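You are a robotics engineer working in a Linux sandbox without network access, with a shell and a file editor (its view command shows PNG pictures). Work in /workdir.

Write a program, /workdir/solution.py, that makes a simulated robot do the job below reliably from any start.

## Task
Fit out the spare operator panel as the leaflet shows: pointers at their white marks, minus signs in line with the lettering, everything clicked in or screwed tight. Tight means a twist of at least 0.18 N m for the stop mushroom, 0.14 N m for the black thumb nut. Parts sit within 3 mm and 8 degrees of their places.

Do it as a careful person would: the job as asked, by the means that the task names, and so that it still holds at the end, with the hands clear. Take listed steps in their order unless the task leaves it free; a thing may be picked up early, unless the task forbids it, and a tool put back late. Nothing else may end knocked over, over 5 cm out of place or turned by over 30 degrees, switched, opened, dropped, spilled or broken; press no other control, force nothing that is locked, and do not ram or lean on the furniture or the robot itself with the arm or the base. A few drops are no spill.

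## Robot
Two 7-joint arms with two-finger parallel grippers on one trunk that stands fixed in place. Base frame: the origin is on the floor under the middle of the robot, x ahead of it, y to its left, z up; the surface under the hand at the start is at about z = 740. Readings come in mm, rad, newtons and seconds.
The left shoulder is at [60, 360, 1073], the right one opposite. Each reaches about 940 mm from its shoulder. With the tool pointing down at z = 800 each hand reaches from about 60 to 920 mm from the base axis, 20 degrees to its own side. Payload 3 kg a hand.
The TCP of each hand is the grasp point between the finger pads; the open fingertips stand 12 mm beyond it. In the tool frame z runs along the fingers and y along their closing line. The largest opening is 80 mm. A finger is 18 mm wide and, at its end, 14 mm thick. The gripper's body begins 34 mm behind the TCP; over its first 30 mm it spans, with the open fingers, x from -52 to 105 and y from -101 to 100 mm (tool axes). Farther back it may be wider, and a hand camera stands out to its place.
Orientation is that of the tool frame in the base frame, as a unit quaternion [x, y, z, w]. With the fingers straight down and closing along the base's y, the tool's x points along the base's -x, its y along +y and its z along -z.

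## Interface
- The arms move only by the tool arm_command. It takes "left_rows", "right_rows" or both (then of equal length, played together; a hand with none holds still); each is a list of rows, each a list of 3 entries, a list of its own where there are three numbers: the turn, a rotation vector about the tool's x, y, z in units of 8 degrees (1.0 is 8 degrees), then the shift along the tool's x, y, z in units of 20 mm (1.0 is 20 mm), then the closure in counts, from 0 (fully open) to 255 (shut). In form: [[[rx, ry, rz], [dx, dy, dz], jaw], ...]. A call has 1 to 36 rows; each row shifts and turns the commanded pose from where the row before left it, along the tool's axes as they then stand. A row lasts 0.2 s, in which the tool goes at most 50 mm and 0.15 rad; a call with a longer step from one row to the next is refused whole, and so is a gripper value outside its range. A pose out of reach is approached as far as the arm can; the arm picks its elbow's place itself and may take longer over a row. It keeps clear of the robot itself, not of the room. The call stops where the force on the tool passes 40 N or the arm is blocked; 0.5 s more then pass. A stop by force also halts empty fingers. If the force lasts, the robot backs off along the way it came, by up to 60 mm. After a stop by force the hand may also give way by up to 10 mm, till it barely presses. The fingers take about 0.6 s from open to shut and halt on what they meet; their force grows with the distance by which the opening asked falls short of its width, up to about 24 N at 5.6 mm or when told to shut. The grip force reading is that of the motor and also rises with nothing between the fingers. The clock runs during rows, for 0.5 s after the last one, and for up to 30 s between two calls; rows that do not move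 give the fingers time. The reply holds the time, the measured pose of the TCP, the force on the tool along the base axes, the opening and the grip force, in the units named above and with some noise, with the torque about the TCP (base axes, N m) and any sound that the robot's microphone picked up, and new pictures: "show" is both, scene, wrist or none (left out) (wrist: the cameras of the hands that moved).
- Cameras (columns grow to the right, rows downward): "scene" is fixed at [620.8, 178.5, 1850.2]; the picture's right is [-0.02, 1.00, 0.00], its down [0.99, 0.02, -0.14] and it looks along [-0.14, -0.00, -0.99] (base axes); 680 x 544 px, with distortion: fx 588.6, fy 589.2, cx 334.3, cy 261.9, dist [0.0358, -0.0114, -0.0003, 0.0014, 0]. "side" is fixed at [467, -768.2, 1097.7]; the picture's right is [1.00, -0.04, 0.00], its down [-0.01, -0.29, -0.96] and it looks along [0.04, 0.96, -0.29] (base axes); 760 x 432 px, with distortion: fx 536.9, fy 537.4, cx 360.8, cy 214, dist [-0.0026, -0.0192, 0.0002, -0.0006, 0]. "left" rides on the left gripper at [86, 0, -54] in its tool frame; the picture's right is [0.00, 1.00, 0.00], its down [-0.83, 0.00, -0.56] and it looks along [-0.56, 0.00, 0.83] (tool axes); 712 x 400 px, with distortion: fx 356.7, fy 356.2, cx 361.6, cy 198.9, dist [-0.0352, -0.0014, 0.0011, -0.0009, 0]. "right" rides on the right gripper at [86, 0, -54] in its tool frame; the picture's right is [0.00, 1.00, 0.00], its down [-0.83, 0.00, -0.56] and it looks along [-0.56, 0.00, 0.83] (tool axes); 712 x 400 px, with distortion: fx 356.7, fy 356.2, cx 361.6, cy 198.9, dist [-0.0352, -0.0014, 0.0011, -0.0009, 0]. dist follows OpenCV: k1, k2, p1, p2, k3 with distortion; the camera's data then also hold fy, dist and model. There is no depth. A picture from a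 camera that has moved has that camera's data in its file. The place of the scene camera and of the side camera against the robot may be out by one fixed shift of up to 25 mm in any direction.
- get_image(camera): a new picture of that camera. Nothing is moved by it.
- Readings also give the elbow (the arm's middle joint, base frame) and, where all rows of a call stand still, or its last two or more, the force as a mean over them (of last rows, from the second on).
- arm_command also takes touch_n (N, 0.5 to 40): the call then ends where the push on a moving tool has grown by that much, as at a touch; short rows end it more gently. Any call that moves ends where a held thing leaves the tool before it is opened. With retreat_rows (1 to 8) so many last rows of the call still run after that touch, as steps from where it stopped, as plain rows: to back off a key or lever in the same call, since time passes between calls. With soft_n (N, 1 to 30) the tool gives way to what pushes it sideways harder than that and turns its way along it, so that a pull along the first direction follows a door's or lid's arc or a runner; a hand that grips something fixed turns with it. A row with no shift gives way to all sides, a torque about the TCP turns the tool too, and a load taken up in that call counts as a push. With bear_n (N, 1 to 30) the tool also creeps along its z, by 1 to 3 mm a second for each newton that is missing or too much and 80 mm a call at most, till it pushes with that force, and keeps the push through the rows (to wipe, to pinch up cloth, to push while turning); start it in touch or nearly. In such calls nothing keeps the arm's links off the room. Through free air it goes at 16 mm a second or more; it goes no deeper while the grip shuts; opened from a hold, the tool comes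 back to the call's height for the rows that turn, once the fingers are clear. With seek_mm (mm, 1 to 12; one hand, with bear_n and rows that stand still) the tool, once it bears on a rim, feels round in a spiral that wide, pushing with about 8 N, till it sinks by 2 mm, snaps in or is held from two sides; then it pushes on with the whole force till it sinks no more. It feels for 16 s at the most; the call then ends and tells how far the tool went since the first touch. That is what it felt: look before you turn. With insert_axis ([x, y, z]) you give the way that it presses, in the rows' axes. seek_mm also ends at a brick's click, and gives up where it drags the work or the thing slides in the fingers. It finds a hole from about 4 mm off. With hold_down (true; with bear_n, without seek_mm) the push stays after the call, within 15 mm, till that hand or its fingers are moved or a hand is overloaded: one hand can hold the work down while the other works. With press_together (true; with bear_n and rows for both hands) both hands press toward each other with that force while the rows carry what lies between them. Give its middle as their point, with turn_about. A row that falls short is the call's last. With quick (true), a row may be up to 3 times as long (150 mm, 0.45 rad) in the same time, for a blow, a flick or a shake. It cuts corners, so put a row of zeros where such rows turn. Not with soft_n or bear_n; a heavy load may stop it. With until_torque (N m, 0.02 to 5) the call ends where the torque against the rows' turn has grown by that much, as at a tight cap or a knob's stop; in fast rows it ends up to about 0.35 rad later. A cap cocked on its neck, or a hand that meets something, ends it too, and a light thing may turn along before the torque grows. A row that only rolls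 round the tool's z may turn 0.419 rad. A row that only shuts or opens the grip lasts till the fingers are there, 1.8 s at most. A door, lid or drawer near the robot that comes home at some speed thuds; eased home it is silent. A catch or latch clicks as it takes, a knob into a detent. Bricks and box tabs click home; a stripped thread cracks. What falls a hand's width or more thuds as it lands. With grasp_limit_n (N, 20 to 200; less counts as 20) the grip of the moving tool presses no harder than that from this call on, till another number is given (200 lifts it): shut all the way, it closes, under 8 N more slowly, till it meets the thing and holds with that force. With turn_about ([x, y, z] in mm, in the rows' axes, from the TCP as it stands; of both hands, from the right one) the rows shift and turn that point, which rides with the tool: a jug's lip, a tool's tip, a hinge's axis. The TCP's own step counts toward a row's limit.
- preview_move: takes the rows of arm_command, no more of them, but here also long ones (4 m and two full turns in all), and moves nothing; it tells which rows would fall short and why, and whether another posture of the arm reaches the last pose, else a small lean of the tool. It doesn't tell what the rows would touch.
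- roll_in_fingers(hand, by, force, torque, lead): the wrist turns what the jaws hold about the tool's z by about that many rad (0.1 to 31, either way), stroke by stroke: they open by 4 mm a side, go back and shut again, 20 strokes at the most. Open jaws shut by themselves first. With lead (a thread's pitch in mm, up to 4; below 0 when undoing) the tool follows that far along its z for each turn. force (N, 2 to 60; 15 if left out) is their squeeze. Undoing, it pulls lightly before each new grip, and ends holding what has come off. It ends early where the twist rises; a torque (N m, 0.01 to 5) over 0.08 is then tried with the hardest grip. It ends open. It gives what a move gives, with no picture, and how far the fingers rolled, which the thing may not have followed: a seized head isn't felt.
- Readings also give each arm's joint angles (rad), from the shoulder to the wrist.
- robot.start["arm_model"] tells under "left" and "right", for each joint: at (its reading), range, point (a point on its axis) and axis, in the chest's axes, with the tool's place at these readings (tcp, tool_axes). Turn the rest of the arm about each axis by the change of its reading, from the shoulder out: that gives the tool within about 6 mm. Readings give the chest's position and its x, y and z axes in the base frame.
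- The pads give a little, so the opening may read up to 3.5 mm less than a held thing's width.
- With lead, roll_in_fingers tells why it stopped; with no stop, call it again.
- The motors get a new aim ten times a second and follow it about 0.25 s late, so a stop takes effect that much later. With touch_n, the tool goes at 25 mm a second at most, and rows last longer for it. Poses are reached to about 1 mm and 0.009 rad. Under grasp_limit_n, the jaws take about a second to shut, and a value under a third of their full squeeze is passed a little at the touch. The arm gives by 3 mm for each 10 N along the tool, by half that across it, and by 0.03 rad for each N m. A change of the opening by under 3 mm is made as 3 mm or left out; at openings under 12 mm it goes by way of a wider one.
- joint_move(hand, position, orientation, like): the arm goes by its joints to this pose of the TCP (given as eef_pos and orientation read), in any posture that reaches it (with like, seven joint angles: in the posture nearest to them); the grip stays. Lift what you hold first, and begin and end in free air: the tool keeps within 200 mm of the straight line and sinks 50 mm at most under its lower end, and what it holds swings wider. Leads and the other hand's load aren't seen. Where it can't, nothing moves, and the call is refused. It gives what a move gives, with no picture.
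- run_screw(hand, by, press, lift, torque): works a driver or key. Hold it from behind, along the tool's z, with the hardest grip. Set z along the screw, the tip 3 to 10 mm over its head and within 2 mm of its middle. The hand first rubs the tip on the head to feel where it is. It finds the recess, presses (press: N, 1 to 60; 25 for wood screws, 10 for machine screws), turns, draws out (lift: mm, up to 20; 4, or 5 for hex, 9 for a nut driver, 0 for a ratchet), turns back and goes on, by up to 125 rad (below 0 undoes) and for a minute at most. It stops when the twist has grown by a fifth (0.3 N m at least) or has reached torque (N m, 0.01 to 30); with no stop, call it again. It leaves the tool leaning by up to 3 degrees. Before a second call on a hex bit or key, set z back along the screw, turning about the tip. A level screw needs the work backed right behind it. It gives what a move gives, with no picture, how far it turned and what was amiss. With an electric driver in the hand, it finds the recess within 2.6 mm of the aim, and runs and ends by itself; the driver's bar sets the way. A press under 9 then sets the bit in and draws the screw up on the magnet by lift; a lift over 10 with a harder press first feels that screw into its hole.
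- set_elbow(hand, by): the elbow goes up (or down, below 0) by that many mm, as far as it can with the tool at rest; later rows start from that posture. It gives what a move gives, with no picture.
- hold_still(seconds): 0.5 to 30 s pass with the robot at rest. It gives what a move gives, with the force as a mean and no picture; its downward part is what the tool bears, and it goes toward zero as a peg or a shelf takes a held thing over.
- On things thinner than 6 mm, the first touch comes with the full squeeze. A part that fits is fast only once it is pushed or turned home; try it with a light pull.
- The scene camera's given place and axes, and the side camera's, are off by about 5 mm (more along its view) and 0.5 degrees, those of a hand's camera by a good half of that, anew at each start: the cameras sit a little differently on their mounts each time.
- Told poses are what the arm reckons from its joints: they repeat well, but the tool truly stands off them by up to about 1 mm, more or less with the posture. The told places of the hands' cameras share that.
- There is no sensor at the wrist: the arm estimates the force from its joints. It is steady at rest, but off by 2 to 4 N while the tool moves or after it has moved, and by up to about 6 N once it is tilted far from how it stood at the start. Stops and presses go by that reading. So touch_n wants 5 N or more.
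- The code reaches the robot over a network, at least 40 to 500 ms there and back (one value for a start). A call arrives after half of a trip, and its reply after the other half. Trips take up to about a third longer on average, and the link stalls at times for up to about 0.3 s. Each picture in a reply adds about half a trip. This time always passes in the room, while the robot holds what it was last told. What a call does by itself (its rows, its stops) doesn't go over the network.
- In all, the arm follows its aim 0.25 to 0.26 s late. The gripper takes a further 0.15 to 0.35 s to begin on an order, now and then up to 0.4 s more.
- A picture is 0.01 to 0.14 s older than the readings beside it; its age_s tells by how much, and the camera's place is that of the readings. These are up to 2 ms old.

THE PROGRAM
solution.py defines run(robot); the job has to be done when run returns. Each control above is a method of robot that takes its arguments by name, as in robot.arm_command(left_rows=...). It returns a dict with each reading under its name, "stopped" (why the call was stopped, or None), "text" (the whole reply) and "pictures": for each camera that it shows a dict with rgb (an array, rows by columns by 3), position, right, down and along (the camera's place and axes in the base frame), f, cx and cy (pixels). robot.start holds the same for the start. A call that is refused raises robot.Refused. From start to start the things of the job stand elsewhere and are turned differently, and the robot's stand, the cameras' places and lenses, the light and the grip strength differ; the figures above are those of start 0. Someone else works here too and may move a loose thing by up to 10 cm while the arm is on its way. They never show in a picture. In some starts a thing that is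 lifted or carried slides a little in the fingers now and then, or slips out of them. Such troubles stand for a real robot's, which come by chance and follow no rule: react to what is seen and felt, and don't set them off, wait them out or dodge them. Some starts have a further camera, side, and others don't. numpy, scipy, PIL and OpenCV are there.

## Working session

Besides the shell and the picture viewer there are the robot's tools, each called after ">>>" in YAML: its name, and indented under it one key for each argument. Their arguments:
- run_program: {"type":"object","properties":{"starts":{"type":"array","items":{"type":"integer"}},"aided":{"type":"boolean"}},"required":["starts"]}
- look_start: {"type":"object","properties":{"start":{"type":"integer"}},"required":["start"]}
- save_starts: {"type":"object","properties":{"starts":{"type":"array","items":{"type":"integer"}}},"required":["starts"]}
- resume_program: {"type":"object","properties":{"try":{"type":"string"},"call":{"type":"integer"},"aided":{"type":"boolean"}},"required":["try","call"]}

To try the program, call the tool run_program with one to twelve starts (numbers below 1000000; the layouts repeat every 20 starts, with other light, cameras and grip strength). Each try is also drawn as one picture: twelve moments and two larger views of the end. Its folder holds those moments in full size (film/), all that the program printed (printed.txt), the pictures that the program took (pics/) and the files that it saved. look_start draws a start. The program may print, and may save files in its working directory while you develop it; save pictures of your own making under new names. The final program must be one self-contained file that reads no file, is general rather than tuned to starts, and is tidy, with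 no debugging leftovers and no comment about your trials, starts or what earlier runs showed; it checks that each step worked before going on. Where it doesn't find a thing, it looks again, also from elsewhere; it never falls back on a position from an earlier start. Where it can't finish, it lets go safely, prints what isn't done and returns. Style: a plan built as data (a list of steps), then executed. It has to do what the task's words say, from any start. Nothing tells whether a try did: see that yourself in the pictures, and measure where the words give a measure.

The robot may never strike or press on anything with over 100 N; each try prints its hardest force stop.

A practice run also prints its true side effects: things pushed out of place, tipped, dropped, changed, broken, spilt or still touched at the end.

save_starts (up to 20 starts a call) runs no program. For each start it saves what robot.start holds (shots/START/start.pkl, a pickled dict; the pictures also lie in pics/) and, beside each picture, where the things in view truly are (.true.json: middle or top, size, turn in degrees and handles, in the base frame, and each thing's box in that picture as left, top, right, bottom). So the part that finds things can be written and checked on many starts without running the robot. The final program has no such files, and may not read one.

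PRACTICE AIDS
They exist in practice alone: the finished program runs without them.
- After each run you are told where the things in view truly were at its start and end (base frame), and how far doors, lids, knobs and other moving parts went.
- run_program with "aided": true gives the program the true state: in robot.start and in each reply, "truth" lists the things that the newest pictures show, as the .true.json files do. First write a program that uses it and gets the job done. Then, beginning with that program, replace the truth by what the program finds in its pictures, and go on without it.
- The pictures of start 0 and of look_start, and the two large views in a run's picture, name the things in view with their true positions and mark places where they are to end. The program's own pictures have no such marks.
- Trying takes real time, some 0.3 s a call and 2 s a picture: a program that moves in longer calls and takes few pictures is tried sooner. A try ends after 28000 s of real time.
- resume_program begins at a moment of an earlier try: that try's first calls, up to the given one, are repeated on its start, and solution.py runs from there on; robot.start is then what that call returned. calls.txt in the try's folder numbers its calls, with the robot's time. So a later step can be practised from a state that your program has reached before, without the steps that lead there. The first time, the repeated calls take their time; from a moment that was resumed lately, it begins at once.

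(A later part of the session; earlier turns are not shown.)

View /tmp/m.png

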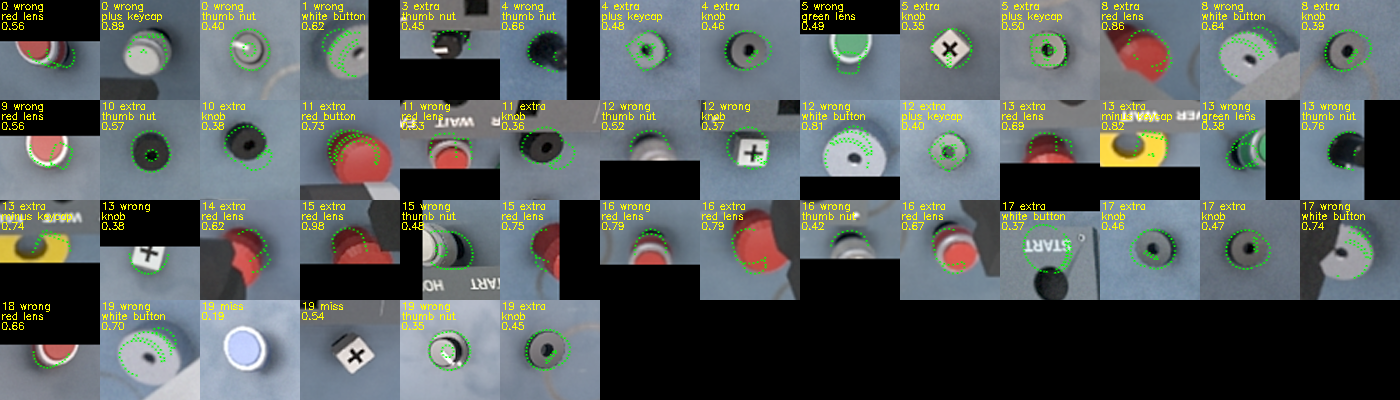

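```bash
cat /tmp/bash_jobs.1000/4261586883e8/stdout | tail -80; cat /tmp/bash_jobs.1000/4261586883e8/stderr | tail; cd /workdir/dev; wc -l src/*.py; cat build.sh
```

```text
0 n19: [green lens MOVE [206, 321]l c10 p0 w28] tipr74/5 [orange lens MOVE [-179, 74]r c10 p0 w22] tipl74/5 [red lens MOVE [121, 118]l c10 p0 w22] tipl74/5 (knob c2.4 p10 s0.0) [thumb nut NONE [-230. -377.]] t25.5
1 n19: [green lens MOVE [161, 271]l c10 p0 w22] tipl64/5 tipr64/5 [red lens MOVE [-154, 4]l c11 p10 w28] tipr74/5 (hand wheel c3.0 p10 s0.0) [thumb nut NONE [-135. -215.]] t20.3
2 n19: [green lens MOVE [-136, 155]l c10 p0 w22] tipl74/5 [orange lens MOVE [152, -65]r c11 p10 w28] tipr74/5 [red lens MOVE [110, 231]l c10 p0 w22] tipl74/5 (knob c3.5 p20 s0.0) [thumb nut NONE [-165. -264.]] t25.1
3 n19: tipl74/7 tipl74/5 tipl74/5 (stop collar c1.7 p10 s0.0) [thumb nut NONE [ 135. -322.]] t7.0
4 n19: tipl74/5 [orange lens MOVE [-91, 262]r c10 p0 w28] tipr74/5 tipl74/5 [thumb nut NONE [-222.  -61.]] t24.0
5 n19: tipr74/6 tipl74/6 tipl74/5 [thumb nut NONE [-240. -167.]] t11.7
6 n19: [green lens NONE [146.  36.]] [orange lens MOVE [131, 196]l c10 p0 w22] tipl74/5 [red lens MOVE [146, 133]l c12 p10 w28] tipr74/5 (plus keycap c1.8 p10 s0.1) [thumb nut NONE [ 134. -140.]] t12.0
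7 n19: [green lens MOVE [92, 328]l c10 p0 w28] tipl74/5 tipl74/5 [red lens NONE [105. 166.]] (stop collar c1.8 p10 s0.0) [thumb nut NONE [132. -88.]] t11.6
8 n19: [green lens MOVE [5, 304]l c10 p0 w22] tipr74/5 [orange lens MOVE [-214, 40]r c10 p0 w28] tipr74/5 [red lens MOVE [-45, 239]l c10 p0 w22] tipl74/5 [thumb nut NONE [ -85. -256.]] t23.4
9 n19: [green lens MOVE [124, 149]l c11 p10 w28] tipl74/5 [orange lens NONE [158.  90.]] tipr74/5 (hand wheel c2.9 p10 s0.0) [thumb nut NONE [-150. -113.]] t12.4
10 n19: [green lens MOVE [-115, 221]r c11 p10 w28] tipr74/5 [orange lens MOVE [137, 65]l c11 p0 w22] tipl74/5 tipl74/5 (minus keycap c2.4 p10 s0.1) [thumb nut NONE [ 146. -203.]] t24.7
11 n19: [green lens MOVE [147, 75]l c12 p10 w28] tipl74/5 [orange lens MOVE [52, 241]l c10 p0 w28] tipr74/5 tipl74/5 [thumb nut NONE [111. -60.]] t12.1
12 n19: [green lens MOVE [116, 158]l c11 p0 w28] tipl74/5 tipl74/6 [red lens MOVE [-140, 199]l c10 p0 w28] tipl74/5 (stop mushroom c1.3 p10 s0.0) [thumb nut NONE [-189. -306.]] t23.2
13 n19: tipl74/5 tipr74/5 tipl74/5 [thumb nut NONE [   1. -287.]] t10.6
14 n19: [green lens MOVE [-51, 441]l c10 p0 w22] tipl74/5 [orange lens NONE [224. 357.]] tipl74/6 [thumb nut NONE [  14. -288.]] t12.7
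15 n19: [green lens MOVE [124, 431]l c11 p10 w22] tipr74/5 [orange lens MOVE [-188, -59]r c10 p0 w28] tipr74/5 [red lens MOVE [176, 106]l c13 p30 w28] tipl64/5 (red button c4.1 p30 s1.4) (scale ring c1.8 p10 s0.0) [hand wheel NONE [ 166. -143.]] t23.2
16 n19: tipr74/5 [orange lens NONE [116.  67.]] tipr74/5 (plus keycap c3.8 p10 s0.1) [thumb nut NONE [ 123. -315.]] t6.8
17 n19: [green lens MOVE [-107, 189]r c10 p0 w22] tipl74/5 [orange lens MOVE [221, 274]l c12 p20 w28] tipr74/5 tipr74/6 [thumb nut NONE [-193.  -94.]] t24.5
18 n19: tipl74/6 [orange lens MOVE [162, 270]l c10 p0 w28] tipl74/5 [red lens NONE [158. -21.]] [thumb nut NONE [-128. -408.]] t12.2
19 n19: tipl74/5 tipr74/5 tipl74/5 [plus keycap NONE [117. -63.]] [thumb nut NONE [ -66. -289.]] t11.9

real	10m24.039s
user	20m17.119s
sys	0m0.662s
   16 src/10_head.py
  147 src/15_data.py
   38 src/20_geometry.py
   91 src/30_camera.py
   83 src/35_panel.py
   97 src/40_shapes.py
  187 src/45_find.py
  111 src/60_arm.py
  204 src/65_plan.py
   56 src/70_job.py
 1030 total
#!/bin/bash
# build.sh [extra]: lib.py = all parts; solution.py = lib + extra
cd /workdir/dev; cat src/*.py > lib.py; cat lib.py $1 > ../solution.py
```

```bash
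cd /workdir/dev; cat src/10_head.py src/15_data.py src/20_geometry.py src/30_camera.py src/35_panel.py
```

```text
"""Fit out the operator panel as its leaflet shows.

Lengths are in mm and angles in degrees unless a name says otherwise. A pose is a pair
(position, rotation matrix) in the base frame. Each arm keeps its own measure of the panel,
since each has its own small errors.
"""
from dataclasses import dataclass, field
from functools import cached_property
from itertools import product

import cv2
import numpy as np
from scipy.ndimage import minimum_filter1d
from scipy.optimize import least_squares
from scipy.spatial.transform import Rotation

# ---------------------------------------------------------------- the panel and its parts

ROUGH_PANEL = np.array([630.0, 0.0, 786.0])  # where to look first, in the base frame
TABLE = -46.0
PANEL_HALF = np.array([85.0, 165.0])
FEET_HALF = np.array([62.0, 183.0])
# Holes in the panel's top: x, y, radius or half side, square.
HOLES = ([(-60, y, 11.75, False) for y in (135, 87, 39, -9)] + [(53, y, 8.7, False) for y in (62, 22, -18)]
         + [(x, y, 7.8, True) for x, y in ((67, -112), (37, -142), (37, -82), (7, -112))])
# What stands on it: x, y, radius, height.
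POSTS = [(43, 126, 11.5, 20), (-55, -112, 8, 10), (-55, -112, 4, 37)] + [(-1, y, 7, 14) for y in (66, 14, -38)]


def ring(r, z, corner=None, n=32):
    a = (np.arange(n) + 0.5) * 2 * np.pi / n
    c = np.c_[np.cos(a), np.sin(a)]
    xy = c * r if corner is None else np.sign(c) * (r - corner) + c * corner
    return np.c_[xy, np.full(n, z)]


def layer(colour, *profile, corner=None):
    """A convex slice of a part from (radius, height) pairs; with a corner radius it is square."""
    return colour, np.vstack([ring(r, z, corner) for r, z in profile])


def bar(colour, xs, ys, z):
    return colour, np.array([[x, y, z] for x in xs for y in ys], float)


@dataclass(eq=False)
class Kind:
    """A kind of part, in its own frame: z up from its underside as it is fitted, x along its pointer or dash."""
    colour: str         # the colour that most of it shows
    shape: list         # convex pieces, from the bottom up
    width: float        # across the place where it is gripped
    grip: float         # the TCP's height on it when it is gripped upright
    waist: float        # the height on it at which it is gripped when it lies on its side
    period: int = 0     # it looks the same every so many degrees; 0 if it is round
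    square: bool = False
    side: float = 90    # the tilt at which it lies on its side
    lying: bool = False  # that is how it usually lies

    @cached_property
    def points(self):
        return np.vstack([points for _, points in self.shape])

    @cached_property
    def height(self):
        return self.points[:, 2].max()

    @cached_property
    def radius(self):
        return np.hypot(*self.points[:, :2].T).max()


def button(colour):
    return Kind(colour, [layer("black", (9.3, 0), (10.5, 1.2), (10.5, 12)), layer("steel", (15, 12), (15, 13.5)),
                         layer(colour, (15, 13.5), (15, 21)), layer("steel", (15, 21), (15, 24)),
                         layer("white", (15, 24)), layer(colour, (11.4, 24.1), (11.4, 27))], 30, 26, 18)


def lens(colour):
    return Kind(colour, [layer("black", (6.4, 0), (7.4, 1), (7.4, 11)),
                         layer(colour, (11, 11), (10.6, 23), (7.5, 26.3), (3, 28))], 22, 25, 18, side=94, lying=True)


def keycap(colour, plus):
    long, thin = (-6.7, 6.7), (-1.55, 1.55)
    signs = [bar("dark mark", long, thin, 20.1)] + [bar("dark mark", thin, long, 20.1)] * plus
    return Kind(colour, [layer("black", (6.8, 0), (6.8, 8.5), corner=0.8), layer(colour, (10, 8.5), (10, 20), corner=1.2),
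                         *signs], 20, 22, 15, period=90 if plus else 180, square=True)


def disc(colour, radius, height, bore, grip):
    return Kind(colour, [layer(colour, (radius, 0), (radius, height)), layer("hole", (bore, height + 0.1))], 2 * radius, grip, height / 2)


KINDS = {
    **{f"{colour} button": button(colour) for colour in ("green", "red", "white", "blue")},
    **{f"{colour} lens": lens(colour) for colour in ("green", "orange", "red")},
    "knob": Kind("black", [layer("black", (14, 0), (14, 2.5)), layer("black", (10, 2.5), (10, 19)),
                           bar("light mark", (0, 9.6), (-1, 1), 19.1)], 20, 17, 13, period=360, side=103.6),
    "plus keycap": keycap("white", True),
    "minus keycap": keycap("yellow", False),
    "stop collar": disc("yellow", 27, 10, 12.4, 13.3),
    "scale ring": disc("black", 29, 9, 8.3, 13.3),
    "hand wheel": Kind("white", [layer("steel", (23, 0), (23, 15.9)), layer("white", (23, 16)),
                                 layer("hole", (4.7, 16.1))], 46, 15, 8),
    "stop mushroom": Kind("red", [layer("red", (15.4, 0), (15.4, 15.5)),
                                  layer("red", (19.8, 15.5), (19.8, 23.6), (16, 27.2), (6.8, 29))], 39.6, 27, 20, side=74),
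    "thumb nut": Kind("black", [layer("black", (8.5, 0), (8.5, 3)), layer("black", (13, 3), (13, 15)),
                                layer("hole", (4.2, 15.1))], 26, 13.3, 9),
}

# How each colour looks once the panel's grey is taken for white balance: the middle and the spread of
# its brightness against the ground (log), its red less green and its blue less green.
COLOURS = {
    "black": ((-1.0, 0.0, 0.01), (0.6, 0.05, 0.045)),
    "white": ((0.5, 0.025, -0.01), (0.28, 0.04, 0.05)),
    "red": ((-0.1, 0.5, -0.03), (0.35, 0.13, 0.05)),
    "orange": ((0.1, 0.35, -0.28), (0.3, 0.06, 0.07)),
    "yellow": ((0.25, 0.18, -0.47), (0.3, 0.05, 0.09)),
    "green": ((-0.05, -0.36, -0.27), (0.3, 0.13, 0.09)),
    "blue": ((0.05, -0.15, 0.29), (0.25, 0.07, 0.07)),
}
GROUND_SPREAD = (0.08, 0.03, 0.025)


@dataclass(eq=False)
class Step:
    name: str
    xy: tuple
    mouth: float      # the height of the part's underside where it first meets its hole or post
    seat: float       # and where it is home
    means: str        # "click", "lay" or "screw"
    effort: float = 0  # the push (N) or the twist (N m) to use
    yaw: float = 0
    lead: float = 0   # of its thread
    thread: float = 0  # the height of its underside where its thread takes

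    @property
    def home(self):
        return Part(self.name, np.array([*self.xy, self.seat], float), yawed(self.yaw))


# The leaflet's steps 2 to 7, in its order.
PLAN = [
    Step("green lens", (53, 62), 0, -11, "click", 19),
    Step("orange lens", (53, 22), 0, -11, "click", 19),
    Step("red lens", (53, -18), 0, -11, "click", 19),
    Step("green button", (-60, 135), 0, -12, "click", 19),
    Step("red button", (-60, 87), 0, -12, "click", 19),
    Step("white button", (-60, 39), 0, -12, "click", 19),
    Step("blue button", (-60, -9), 0, -12, "click", 19),
    Step("knob", (-1, 66), 14, 2, "click", 24),
    Step("knob", (-1, 14), 14, 2, "click", 24),
    Step("knob", (-1, -38), 14, 2, "click", 24),
    Step("plus keycap", (67, -112), 0, -8.2, "click", 19),
    Step("plus keycap", (37, -142), 0, -8.2, "click", 19),
    Step("minus keycap", (37, -82), 0, -8.2, "click", 19, yaw=90),
    Step("minus keycap", (7, -112), 0, -8.2, "click", 19, yaw=90),
    Step("scale ring", (-55, -112), 37, 0, "lay"),
    Step("stop collar", (43, 126), 20, 0, "lay"),
    Step("hand wheel", (-55, -112), 37, 9.6, "lay"),
    Step("stop mushroom", (43, 126), 20, 10, "screw", 0.30, lead=1.5, thread=15),
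    Step("thumb nut", (-55, -112), 37, 25.6, "screw", 0.24, lead=1.25, thread=33.5),
]

# ---------------------------------------------------------------- geometry

UP = np.array([0.0, 0.0, 1.0])
DOWN = np.diag([-1.0, 1.0, -1.0])


def turn(vector):
    return cv2.Rodrigues(np.radians(np.array(vector, float)))[0]


def turn_of(matrix):
    return np.degrees(Rotation.from_matrix(matrix).as_rotvec())


def yawed(angle):
    return turn([0, 0, angle])


def heading(vector):
    return np.degrees(np.arctan2(vector[1], vector[0]))


def wrapped(angle, period=360):
    return (angle + period / 2) % period - period / 2


def tool_axes(yaw, pitch=0):
    """Fingers down; a positive pitch swings them away from the camera's side."""
    return yawed(yaw) @ turn([0, -pitch, 0]) @ DOWN


def swing(a, b):
    """The shortest turn that takes direction a to direction b."""
    axis = np.cross(a, b)
    size = np.linalg.norm(axis)
    return axis / max(size, 1e-9) * np.degrees(np.arctan2(size, np.dot(a, b)))


# ---------------------------------------------------------------- hand cameras

CAMERA_AT = np.array([86.0, 0.0, -54.0])
CAMERA_AXES = np.array([[0, 1, 0], [-0.8267, 0, -0.5626], [-0.5626, 0, 0.8267]])


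def looking_at(target, distance, yaw, pitch):
    """The tool pose that puts the target in the middle of the hand camera's picture."""
    R = tool_axes(yaw, pitch)
    return target - R @ (CAMERA_AXES[2] * distance + CAMERA_AT), R


@dataclass
class Calibration:
    mount: np.ndarray  # the camera's shift and turn against its told place on the hand
    origin: np.ndarray  # the panel's middle in the base frame, as this arm reckons it
    yaw: float = 0.0
    grey: np.ndarray = None  # the panel's colour to this camera

    def local(self, p, R):
        return (p - self.origin) @ yawed(self.yaw), yawed(-self.yaw) @ R


class View:
    """A hand camera's picture, placed in the panel's frame."""

    def __init__(self, picture, opening, calibration):
        self.picture, self.opening, self.grey = picture, opening, calibration.grey
        self.rgb = picture["rgb"]
        self.size = np.array(self.rgb.shape[1::-1])
        u, _, v = np.linalg.svd(np.array([picture[k] for k in ("right", "down", "along")], float))
        eye, axes = calibration.local(np.array(picture["position"], float), (u @ v).T)
        self.tool_R = axes @ CAMERA_AXES
        self.tool_p = eye - self.tool_R @ CAMERA_AT
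        self.eye = eye + self.tool_R @ calibration.mount[:3]
        self.axes = turn(calibration.mount[3:]) @ axes.T
        self.K = np.array([[picture["f"], 0, picture["cx"]], [0, picture["fy"], picture["cy"]], [0, 0, 1]])
        self.dist = np.array(picture["dist"], float)

    def scale(self, p):
        """Pixels to the mm at a point."""
        return self.K[0, 0] / max((p - self.eye) @ self.axes[2], 50)

    def project(self, points):
        q = (np.asarray(points, float) - self.eye) @ self.axes.T
        x, y = (np.clip(q[..., i] / np.maximum(q[..., 2], 1.0), -20, 20) for i in (0, 1))
        k1, k2, p1, p2, k3 = self.dist
        r2 = np.minimum(x * x + y * y, 2.0)
        gain = 1 + r2 * (k1 + r2 * (k2 + r2 * k3))
        x, y = x * gain + 2 * p1 * x * y + p2 * (r2 + 2 * x * x), y * gain + p1 * (r2 + 2 * y * y) + 2 * p2 * x * y
        return np.stack([self.K[0, 0] * x + self.K[0, 2], self.K[1, 1] * y + self.K[1, 2]], -1)

    def on_level(self, pixels, z):
        pixels = np.asarray(pixels, float)
        flat = cv2.undistortPoints(pixels.reshape(-1, 1, 2), self.K, self.dist).reshape(pixels.shape)
        rays = flat @ self.axes[:2] + self.axes[2]
        return self.eye + rays * ((z - self.eye[2]) / np.minimum(rays[..., 2], -1e-3))[..., None]

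    def sample(self, image, points):
        return cv2.remap(image, self.project(points).astype(np.float32), None, cv2.INTER_LINEAR)

    @cached_property
    def tones(self):
        """The picture with its dark tones spread out, for finding edges."""
        return cv2.GaussianBlur(np.sqrt(self.rgb.astype(np.float32) + 4), (0, 0), 0.7)

    def cover(self, solids, margin=0):
        """The pixels that these convex solids, each given by its corners, cover."""
        mask = np.zeros(self.rgb.shape[:2], np.uint8)
        for corners in solids:
            ahead = (corners - self.eye) @ self.axes[2] > 20
            if ahead.sum() > 2:
                cv2.fillConvexPoly(mask, cv2.convexHull(self.project(corners[ahead]).round().astype(np.int32)), 1)
        return cv2.dilate(mask, np.ones((2 * margin + 1,) * 2)) > 0

    @cached_property
    def hidden(self):
        """The pixels that the fingers cover."""
        y = self.opening / 2
        pad = [(y - 0.5, y + 15, -6.5), (y - 0.5, y + 15, 12.5)]
        shank = [(y + 8, y + 16, -6), (y + 15, y + 28, -22), (y + 15, y + 28, -36)]
        return self.cover([np.array([[x, side * y, z] for *ys, z in piece for y in ys for x in (-10, 10)])
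                           @ self.tool_R.T + self.tool_p for side in (1, -1) for piece in (pad, shank)], 2)

    def shows(self, points, margin=5):
        pixels = self.project(points).round().astype(int)
        inside = ((pixels >= margin) & (pixels < self.size - margin)).all(-1)
        pixels = np.clip(pixels, 0, self.size - 1)
        return inside & ~self.hidden[pixels[..., 1], pixels[..., 0]]


# ---------------------------------------------------------------- the panel

def hole_distance(u, v, hole):
    """How far a point of the panel's top lies outside the hole's edge."""
    du, dv, (size, square) = u - hole[0], v - hole[1], hole[2:]
    return (np.maximum(abs(du), abs(dv)) if square else np.hypot(du, dv)) - size


def find_panel(view):
    """Match the pattern of the panel's holes anywhere in the picture: score, middle, yaw."""
    step, span = 2, 300
    u, v = np.meshgrid(np.arange(-90, 90, step), np.arange(-170, 170, step), indexing="ij")
    pattern = np.zeros(u.shape, np.float32)
    for hole in HOLES:
        d = hole_distance(u, v, hole)
        inside, around = d < 0, (d > 1) & (d < 6)
        pattern += (inside / inside.sum() - around / around.sum()) / len(HOLES)
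    value = view.rgb.max(2)
    dark = np.clip((1 - value / (cv2.medianBlur(value, 61) + 4.0)) / 0.6, 0, 1).astype(np.float32)
    u, v = np.meshgrid(np.arange(-90 - span, 90 + span, step), np.arange(-170 - span, 170 + span, step), indexing="ij")
    middle, matches = view.on_level(view.size / 2, 0), []
    for yaw in range(-30, 31, 3):
        flat = view.sample(dark, np.stack([u, v, 0 * u], -1) @ yawed(yaw).T + middle)
        _, score, _, (j, i) = cv2.minMaxLoc(cv2.matchTemplate(flat, pattern, cv2.TM_CCORR))
        matches.append((score, middle + yawed(yaw) @ [i * step - span, j * step - span, 0], yaw))
    return max(matches, key=lambda match: match[0])


def hole_pixel(view, hole, middle, yaw, reach):
    """The pixel of a hole's middle, from where the top turns dark; None if its edge isn't clean."""
    u, v, size, square = hole
    if square:
        normals = np.repeat([[1, 0], [0, 1], [-1, 0], [0, -1]], 9, 0)
        rim = normals * size + normals[:, ::-1] * np.tile(np.linspace(-4, 4, 9), 4)[:, None]
    else:
        normals = ring(1, 0)[:, :2]
        rim = normals * size
    steps = np.arange(reach, -reach, -0.1)
    grey, centre = view.rgb.mean(2).astype(np.float32), np.array([u, v], float)
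    design = np.c_[normals, np.ones(len(normals))]
    for _ in range(3):
        points = (centre + rim[:, None] + normals[:, None] * steps[:, None]) @ yawed(yaw).T[:2] + middle
        if not view.shows(points).all():
            return None
        profiles = view.sample(grey, points)
        edges = steps[(profiles < 0.72 * np.median(profiles[:, :10])).argmax(1)]
        good = np.ones(len(edges), bool)
        for limit in (2.0, 1.0, 0.5, 0.5):
            solution = np.linalg.lstsq(design[good], edges[good], rcond=None)[0]
            good = abs(edges - design @ solution) < limit
        centre += solution[:2]
    if good.mean() < 0.85 or abs(solution[2]) > 0.8:
        return None
    return view.project(centre @ yawed(yaw).T[:2] + middle)


def calibrate(views, rough):
    """Fit the camera's mount and the panel's pose to the holes in the views: calibration and misfit."""
    def calibration(x):
        return Calibration(x[:6], rough.origin + yawed(rough.yaw) @ x[6:9], rough.yaw + x[9])

    def placed(x):
        return [View(view.picture, view.opening, calibration(x)) for view in views]

    def misfits(x, sightings):
        cameras = placed(x)
        errors = [cameras[k].on_level(pixel, 0)[:2] - hole[:2] for k, hole, pixel in sightings]
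        return np.r_[np.ravel(errors), x[:3] * 0.1, x[3:6] * 0.5]

    x, guesses = np.zeros(10), [find_panel(view)[1:] for view in placed(np.zeros(10))]
    for reach in (6, 3.5):
        sightings = [(k, hole, hole_pixel(view, hole, *guesses[k], reach))
                     for k, view in enumerate(placed(x)) for hole in HOLES]
        sightings = [sighting for sighting in sightings if sighting[2] is not None]
        if len(sightings) < 4 * len(views):
            return rough, np.inf
        x = least_squares(misfits, x, args=(sightings,), loss="soft_l1", f_scale=0.3).x
        guesses = [(np.zeros(3), 0)] * len(views)
    top, result = np.mgrid[-80:81:4, -160:161:4, 0:1][..., 0].T, calibration(x)
    result.grey = np.median(np.vstack([view.sample(view.rgb, top)[view.shows(top)] for view in placed(x)]), 0)
    return result, np.median(abs(misfits(x, sightings)))
```

```bash
cd /workdir/dev; cat src/40_shapes.py src/45_find.py
```

```text
# ---------------------------------------------------------------- parts in pictures

def faces(view, shape, p, R):
    """A shape's convex pieces from far to near: colour, outline in space, outline in the picture."""
    level = (view.eye - p) @ R[:, 2]
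    pieces = []
    for colour, points in sorted(shape, key=lambda piece: -max(piece[1][0, 2] - level, level - piece[1][-1, 2], 0)):
        points = points @ R.T + p
        pixels = view.project(points)
        hull = cv2.convexHull(pixels.astype(np.float32), returnPoints=False)[:, 0]
        pieces.append((colour, points[hull], pixels[hull]))
    return pieces


def paint(pieces, values, margin, zoom=1):
    """Draw the pieces, each with its value: the drawing and the pixel of its top left corner."""
    pixels = np.vstack([piece[2] for piece in pieces])
    corner = np.floor(pixels.min(0)).astype(int) - margin
    size = np.minimum(np.ceil(pixels.max(0)).astype(int) - corner + margin + 1, 500)
    drawing = np.zeros(size[::-1] * zoom, np.uint8)
    for (_, _, outline), value in zip(pieces, values):
        fixed_point = np.round(((outline - corner + 0.5) * zoom - 0.5) * 16).astype(np.int32)
        cv2.fillConvexPoly(drawing, fixed_point, value, cv2.LINE_8, 4)
    return drawing, corner


def model_edges(view, shape, p, R):
    """Points on the edges that a part at this pose would show: places, normals in the picture, weights."""
    pieces, zoom = faces(view, shape, p, R), 3
    drawing, corner = paint(pieces, range(1, len(pieces) + 1), 4, zoom)
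    colours = np.array(["ground"] + [piece[0] for piece in pieces])

    def piece_at(pixels):
        k = np.clip(np.round((pixels - corner + 0.5) * zoom - 0.5).astype(int), 0, np.array(drawing.shape[::-1]) - 1)
        return drawing[k[:, 1], k[:, 0]]

    edges = []
    for number, (colour, points, pixels) in enumerate(pieces, 1):
        loop = np.c_[points, pixels][np.r_[:len(points), 0]]
        way = np.r_[0, np.cumsum(np.linalg.norm(np.diff(loop[:, 3:], axis=0), axis=1))] + 1e-9
        before, at, after = (np.stack([np.interp((np.arange(1, way[-1], 2.5) + d) % way[-1], way, a) for a in loop.T], -1)
                             for d in (-1, 0, 1))
        normals = (after - before)[:, [4, 3]] * [1, -1]
        normals /= np.linalg.norm(normals, axis=1, keepdims=True) + 1e-9
        inner, outer = piece_at(at[:, 3:] - 0.8 * normals), piece_at(at[:, 3:] + 0.8 * normals)
        shown = (inner == number) & (outer < number) & (colours[outer] != colour) & view.shows(at[:, :3])
        edges.append(np.c_[at[:, :3], normals, np.where(outer == 0, 1.0, 0.6)][shown])
    edges = np.vstack(edges)
    return edges[:, :3], edges[:, 3:5], edges[:, 5]


def nearest_edges(view, pixels, normals, reach):
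    """How far along each normal the picture's likeliest edge lies, and how strong it is."""
    t = np.arange(-reach - 1, reach + 1.01, 0.5)
    lines = (pixels[:, None] + normals[:, None] * t[:, None]).astype(np.float32)
    aside = (normals[:, None, ::-1] * [1, -1]).astype(np.float32)
    tones = sum(cv2.remap(view.tones, lines + k * aside, None, cv2.INTER_LINEAR, borderMode=cv2.BORDER_REPLICATE)
                for k in (-1, 0, 1)) / 3
    slope = np.linalg.norm(tones[:, 2:] - tones[:, :-2], axis=2)
    left, here, right, t = slope[:, :-2], slope[:, 1:-1], slope[:, 2:], t[2:-2]
    merit = (here >= np.maximum(left, right)) * np.minimum(here, 1 + 0.3 * here) * np.exp(-(t / reach) ** 2)
    best = np.arange(len(merit)), merit.argmax(1)
    fine = 0.25 * (left - right)[best] / np.minimum((left - 2 * here + right)[best], -1e-6)
    return np.clip(t[best[1]] + fine, -reach, reach), np.where(merit[best] > 0, here[best], 0)


def fit_edges(views, kind, p, R, leeway, reaches=(6, 4, 3, 2, 2, 1.5, 1.5)):
    """Move a part's pose onto the edges in the views: the pose and the share of its edges found.

    Each row of leeway is a shift and a turn about the part's middle by which the pose may well be off.
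    """
    middle, leeway = np.array([0, 0, kind.height / 2]), np.array(leeway, float)
    centre, x, found = p + R @ middle, np.zeros(len(leeway)), 0.0
    for reach in reaches:
        rows, targets, hits = [np.eye(len(x))], [-x], []
        for view in views:
            points, normals, weights = model_edges(view, kind.shape, p, R)
            if len(points) < 10:
                continue
            pixels = view.project(points)
            offsets, strengths = nearest_edges(view, pixels, normals, reach)
            moved = points + 0.01 * (leeway[:, None, :3] + np.cross(np.radians(leeway[:, None, 3:]), points - p - R @ middle))
            weights = weights * np.clip(strengths / 0.6, 0, 1) / (1 + (offsets / (0.35 * reach)) ** 2)
            rows.append(((view.project(moved) - pixels) * normals).sum(2).T / 0.01 * weights[:, None])
            targets.append(offsets * weights)
            hits.append((abs(offsets) < 1) & (strengths > 0.25))
        if not hits:
            return p, R, 0.0
        step = np.linalg.lstsq(np.vstack(rows), np.concatenate(targets), rcond=None)[0]
        x, R, found = x + step, turn(step @ leeway[:, 3:]) @ R, np.concatenate(hits).mean()
        p = centre + x @ leeway[:, :3] - R @ middle
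    return p, R, found


ON_LEVEL = [[8, 0, 0, 0, 0, 0], [0, 8, 0, 0, 0, 0], [0, 0, 0, 0, 0, 20]]


# ---------------------------------------------------------------- finding parts

@dataclass(eq=False)
class Part:
    name: str
    p: np.ndarray
    R: np.ndarray
    score: float = 0.0  # how much of a picture it explains, in mm2
    match: float = 0.0  # how well its colours agree with the picture, up to 1

    @property
    def kind(self):
        return KINDS[self.name]

    @property
    def middle(self):
        return self.p + self.R[:, 2] * self.kind.height / 2

    @property
    def points(self):
        return self.kind.points @ self.R.T + self.p

    @property
    def level(self):
        return 0.0 if over_panel(self.middle) else TABLE

    @property
    def tilt(self):
        return np.degrees(np.arccos(np.clip(self.R[2, 2], -1, 1)))


def box(half, low, high):
    return np.array(list(product((-half[0], half[0]), (-half[1], half[1]), (low, high))), float)


def over_panel(p, margin=0):
    return (abs(p[..., :2]) < PANEL_HALF + margin).all(-1)


def resting(name, xy, R, level):
    """The part in this attitude with its middle over xy, set down on the level."""
    kind = KINDS[name]
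    return Part(name, np.r_[xy - R[:2, 2] * kind.height / 2, level - (kind.points @ R[2]).min()], R)


def attitudes(kind, unusual, step=15):
    """The ways in which a part may lie, each with how readily it is believed."""
    def turned(tilt, period):
        return [yawed(yaw) @ turn([0, tilt, 0]) for yaw in range(0, period or 1, step)]

    upright = [(R, 0.9 if kind.lying else 1) for R in turned(0, kind.period)]
    lying = [(R, 1 if kind.lying else 0.9) for R in turned(kind.side, 360)]
    over = [(R, 0.9) for R in turned(180, 90 * kind.square)]
    if not unusual:
        return lying + upright if kind.lying else upright
    return upright if kind.width > 50 else upright + lying + over


def colour_features(rgb, ground):
    brightest = rgb.max(-1) + 0.25
    return np.stack([np.log((rgb.mean(-1) + 0.1) / (ground.mean(-1) + 0.1)),
                     (rgb[..., 0] - rgb[..., 1]) / brightest, (rgb[..., 2] - rgb[..., 1]) / brightest], -1)


def likeness(differences, spread):
    return -4.5 * np.log1p(((differences / spread) ** 2).sum(-1) / 6) - np.log(spread).sum()


def table_coloured(rgb):
    red, green, blue = (rgb[..., i] + 0.01 for i in range(3))
    return (blue > 1.05 * red) & (blue < 1.6 * red) & (blue > 1.01 * green) & (green > 0.55) & (green < 2.6)


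class Scene:
    """A view read as colours: for each pixel, how much likelier each part colour is than the bare ground."""

    def __init__(self, view, fitted=()):
        self.view = view
        rgb = cv2.GaussianBlur(view.rgb.astype(np.float32), (0, 0), 0.6) / view.grey.astype(np.float32)
        self.rgb = rgb
        self.scale = view.scale(view.on_level(view.size / 2, TABLE))
        self.top = view.cover([box(PANEL_HALF - 3, 0, 0)])
        panel = view.cover([box(PANEL_HALF + 1, TABLE, 0), box(FEET_HALF, TABLE, TABLE + 4)], 1)
        known = ([np.vstack([ring(r + 1, 0), ring(r + 1, z)]) + [x, y, 0] for x, y, r, z in POSTS]
                 + [ring(r + 1, 0, 1 if square else None) + [x, y, 0] for x, y, r, square in HOLES])
        self.ignored = view.hidden | (panel & ~self.top) | view.cover(known + [part.points for part in fitted], 1)
        ground = np.where(self.top[..., None], self.usual(rgb, self.top), self.usual(rgb, ~panel))
        self.foreign = ~self.ignored & ~self.top & ~table_coloured(ground)
        features = colour_features(rgb, ground)
        off_ground = features - colour_features(ground, ground)
        off_ground[..., 0] /= np.where(off_ground[..., 0] < 0, 2, 1)  # shadows
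        odds = {colour: likeness(features - middle, spread) for colour, (middle, spread) in COLOURS.items()}
        odds["ground"] = likeness(off_ground, GROUND_SPREAD)
        best = np.max(list(odds.values()), 0)
        agreement = {colour: np.exp((odds[colour] - best) / 2).astype(np.float32) for colour in odds}
        agreement["black"] = np.maximum(agreement["black"], 0.7 * agreement["white"] * self.glare())
        heeded = ~self.ignored & ~self.foreign
        self.evidence = {colour: (agreement[colour] - agreement["ground"]) * heeded for colour in COLOURS}
        self.bare = heeded & (agreement["ground"] > 0.5)
        shade = np.log(rgb.max(2) + 0.3)
        relief = (shade - cv2.GaussianBlur(shade, (0, 0), 2.5 * self.scale)) / 0.2
        for mark, sign, weight in (("light mark", 1, 12), ("dark mark", -1, 4)):  # small, but they tell much
            self.evidence[mark] = np.float32(weight * (np.clip(sign * relief, 0, 1) - 0.5) * heeded)

    def glare(self):
        """Where the camera's lamp is mirrored by level faces, so that black looks pale."""
        spot = ring(0.25 * (self.view.eye[2] - TABLE), TABLE) + self.view.eye * [1, 1, 0]
        return self.view.cover([spot])

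    def usual(self, rgb, where):
        """The ground's colour about each pixel, judged from the given pixels."""
        where = where & ~self.ignored
        if where.sum() < 500:
            return np.ones_like(rgb)
        filled = np.where(where[..., None], rgb, np.median(rgb[where][::7], 0))
        small = np.clip(filled[2::4, 2::4] * 60, 0, 255).astype(np.uint8)
        smooth = cv2.medianBlur(small, int(self.scale * 15) * 2 + 1).astype(np.float32) / 60
        return cv2.resize(cv2.GaussianBlur(smooth, (0, 0), 2), rgb.shape[1::-1])

    def placed(self, part, reach):
        """The part shifted on its level by up to reach to where it explains most, with its score."""
        view, scale = self.view, self.view.scale(part.middle)
        pieces, names = faces(view, part.kind.shape, part.p, part.R), [None, *self.evidence, "hole", "steel"]
        drawing, corner = paint(pieces, [names.index(piece[0]) for piece in pieces], int(5 * scale) + 1)
        slack = int(reach * scale)
        size = np.array(drawing.shape[::-1]) + 2 * slack

        def window(image):
            return cv2.warpAffine(image, np.c_[np.eye(2), slack - corner], size.tolist(), flags=cv2.INTER_NEAREST)

        sums = {colour: cv2.matchTemplate(window(self.evidence[colour]), np.float32(drawing == names.index(colour)), cv2.TM_CCORR)
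                for colour in {piece[0] for piece in pieces} & set(self.evidence)}
        _, best, _, (j, i) = cv2.minMaxLoc(sum(sums.values()))
        agreeing = sum(sums[colour][i, j] for colour in sums if colour in COLOURS)
        under = np.s_[i:i + drawing.shape[0], j:j + drawing.shape[1]]
        body = (drawing > 0) & (drawing < names.index("hole"))
        heeded, bare = (window(np.uint8(mask))[under] > 0 for mask in (~self.ignored, self.bare))
        near, far = (cv2.dilate(np.uint8(drawing > 0), np.ones((int(d * scale) * 2 + 1,) * 2)) > 0 for d in (2, 5))
        around = far & ~near
        apart = bare[around].sum() > max(0.65 * heeded[around].sum(), 0.3 * around.sum())
        shift = view.on_level(view.project(part.middle) + [j - slack, i - slack], part.middle[2]) - part.middle
        match = agreeing / heeded[body].sum() if apart and heeded[body].mean() > 0.65 else 0.0
        return Part(part.name, part.p + shift, part.R, best / scale ** 2 * heeded[far].mean() ** 2, match)

    def spots(self, kind):
        """Pixels about which enough of the kind's colour shows."""
        size = int(kind.width * self.scale) | 1
        share = cv2.GaussianBlur(cv2.blur(np.maximum(self.evidence[kind.colour], 0), (size, size)), (0, 0), size / 8)
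        peaks = np.argwhere((share > 0.13) & (share == cv2.dilate(share, np.ones((size, size)))))
        return peaks[np.argsort(-share[tuple(peaks.T)])][:12, ::-1]

    def find(self, names, unusual=(), near=None, within=np.inf):
        """The parts of these names that the view shows; those named in unusual may lie any way up."""
        found = []
        for name in names:
            kind = KINDS[name]
            for pixel in self.spots(kind):
                for level in (TABLE, 0) if name in unusual or near is not None else (TABLE,):
                    xy = self.view.on_level(pixel, level + min(kind.height, kind.width) * 0.6)[:2]
                    if over_panel(xy) != (level == 0) or (near is not None and np.hypot(*(xy - near[:2])) > within):
                        continue
                    tries = [(self.placed(resting(name, xy, R, level), 10), belief)
                             for R, belief in attitudes(kind, name in unusual)]
                    part, belief = max(tries, key=lambda t: t[0].score * t[1])
                    if part.R[2, 2] < 0.9 or kind.period:
                        part = max((self.placed(resting(name, part.middle[:2], yawed(yaw) @ part.R, level), 2)
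                                    for yaw in range(-9, 10, 3)), key=lambda part: part.score)
                    part.score *= belief
                    if part.match > 0.35:
                        found.append(part)
        return distinct(found)


def overlap(a, b):
    return np.hypot(*(a.middle - b.middle)[:2]) < 0.4 * (a.kind.width + b.kind.width)


def distinct(parts, wanted=None):
    """The best of the parts, none on top of another; with wanted, no more of a name than that list holds."""
    kept = []
    for part in sorted(parts, key=lambda part: -part.score * part.match):
        surplus = wanted is not None and sum(other.name == part.name for other in kept) >= wanted.count(part.name)
        if not surplus and not any(overlap(part, other) for other in kept):
            kept.append(part)
    return kept
```

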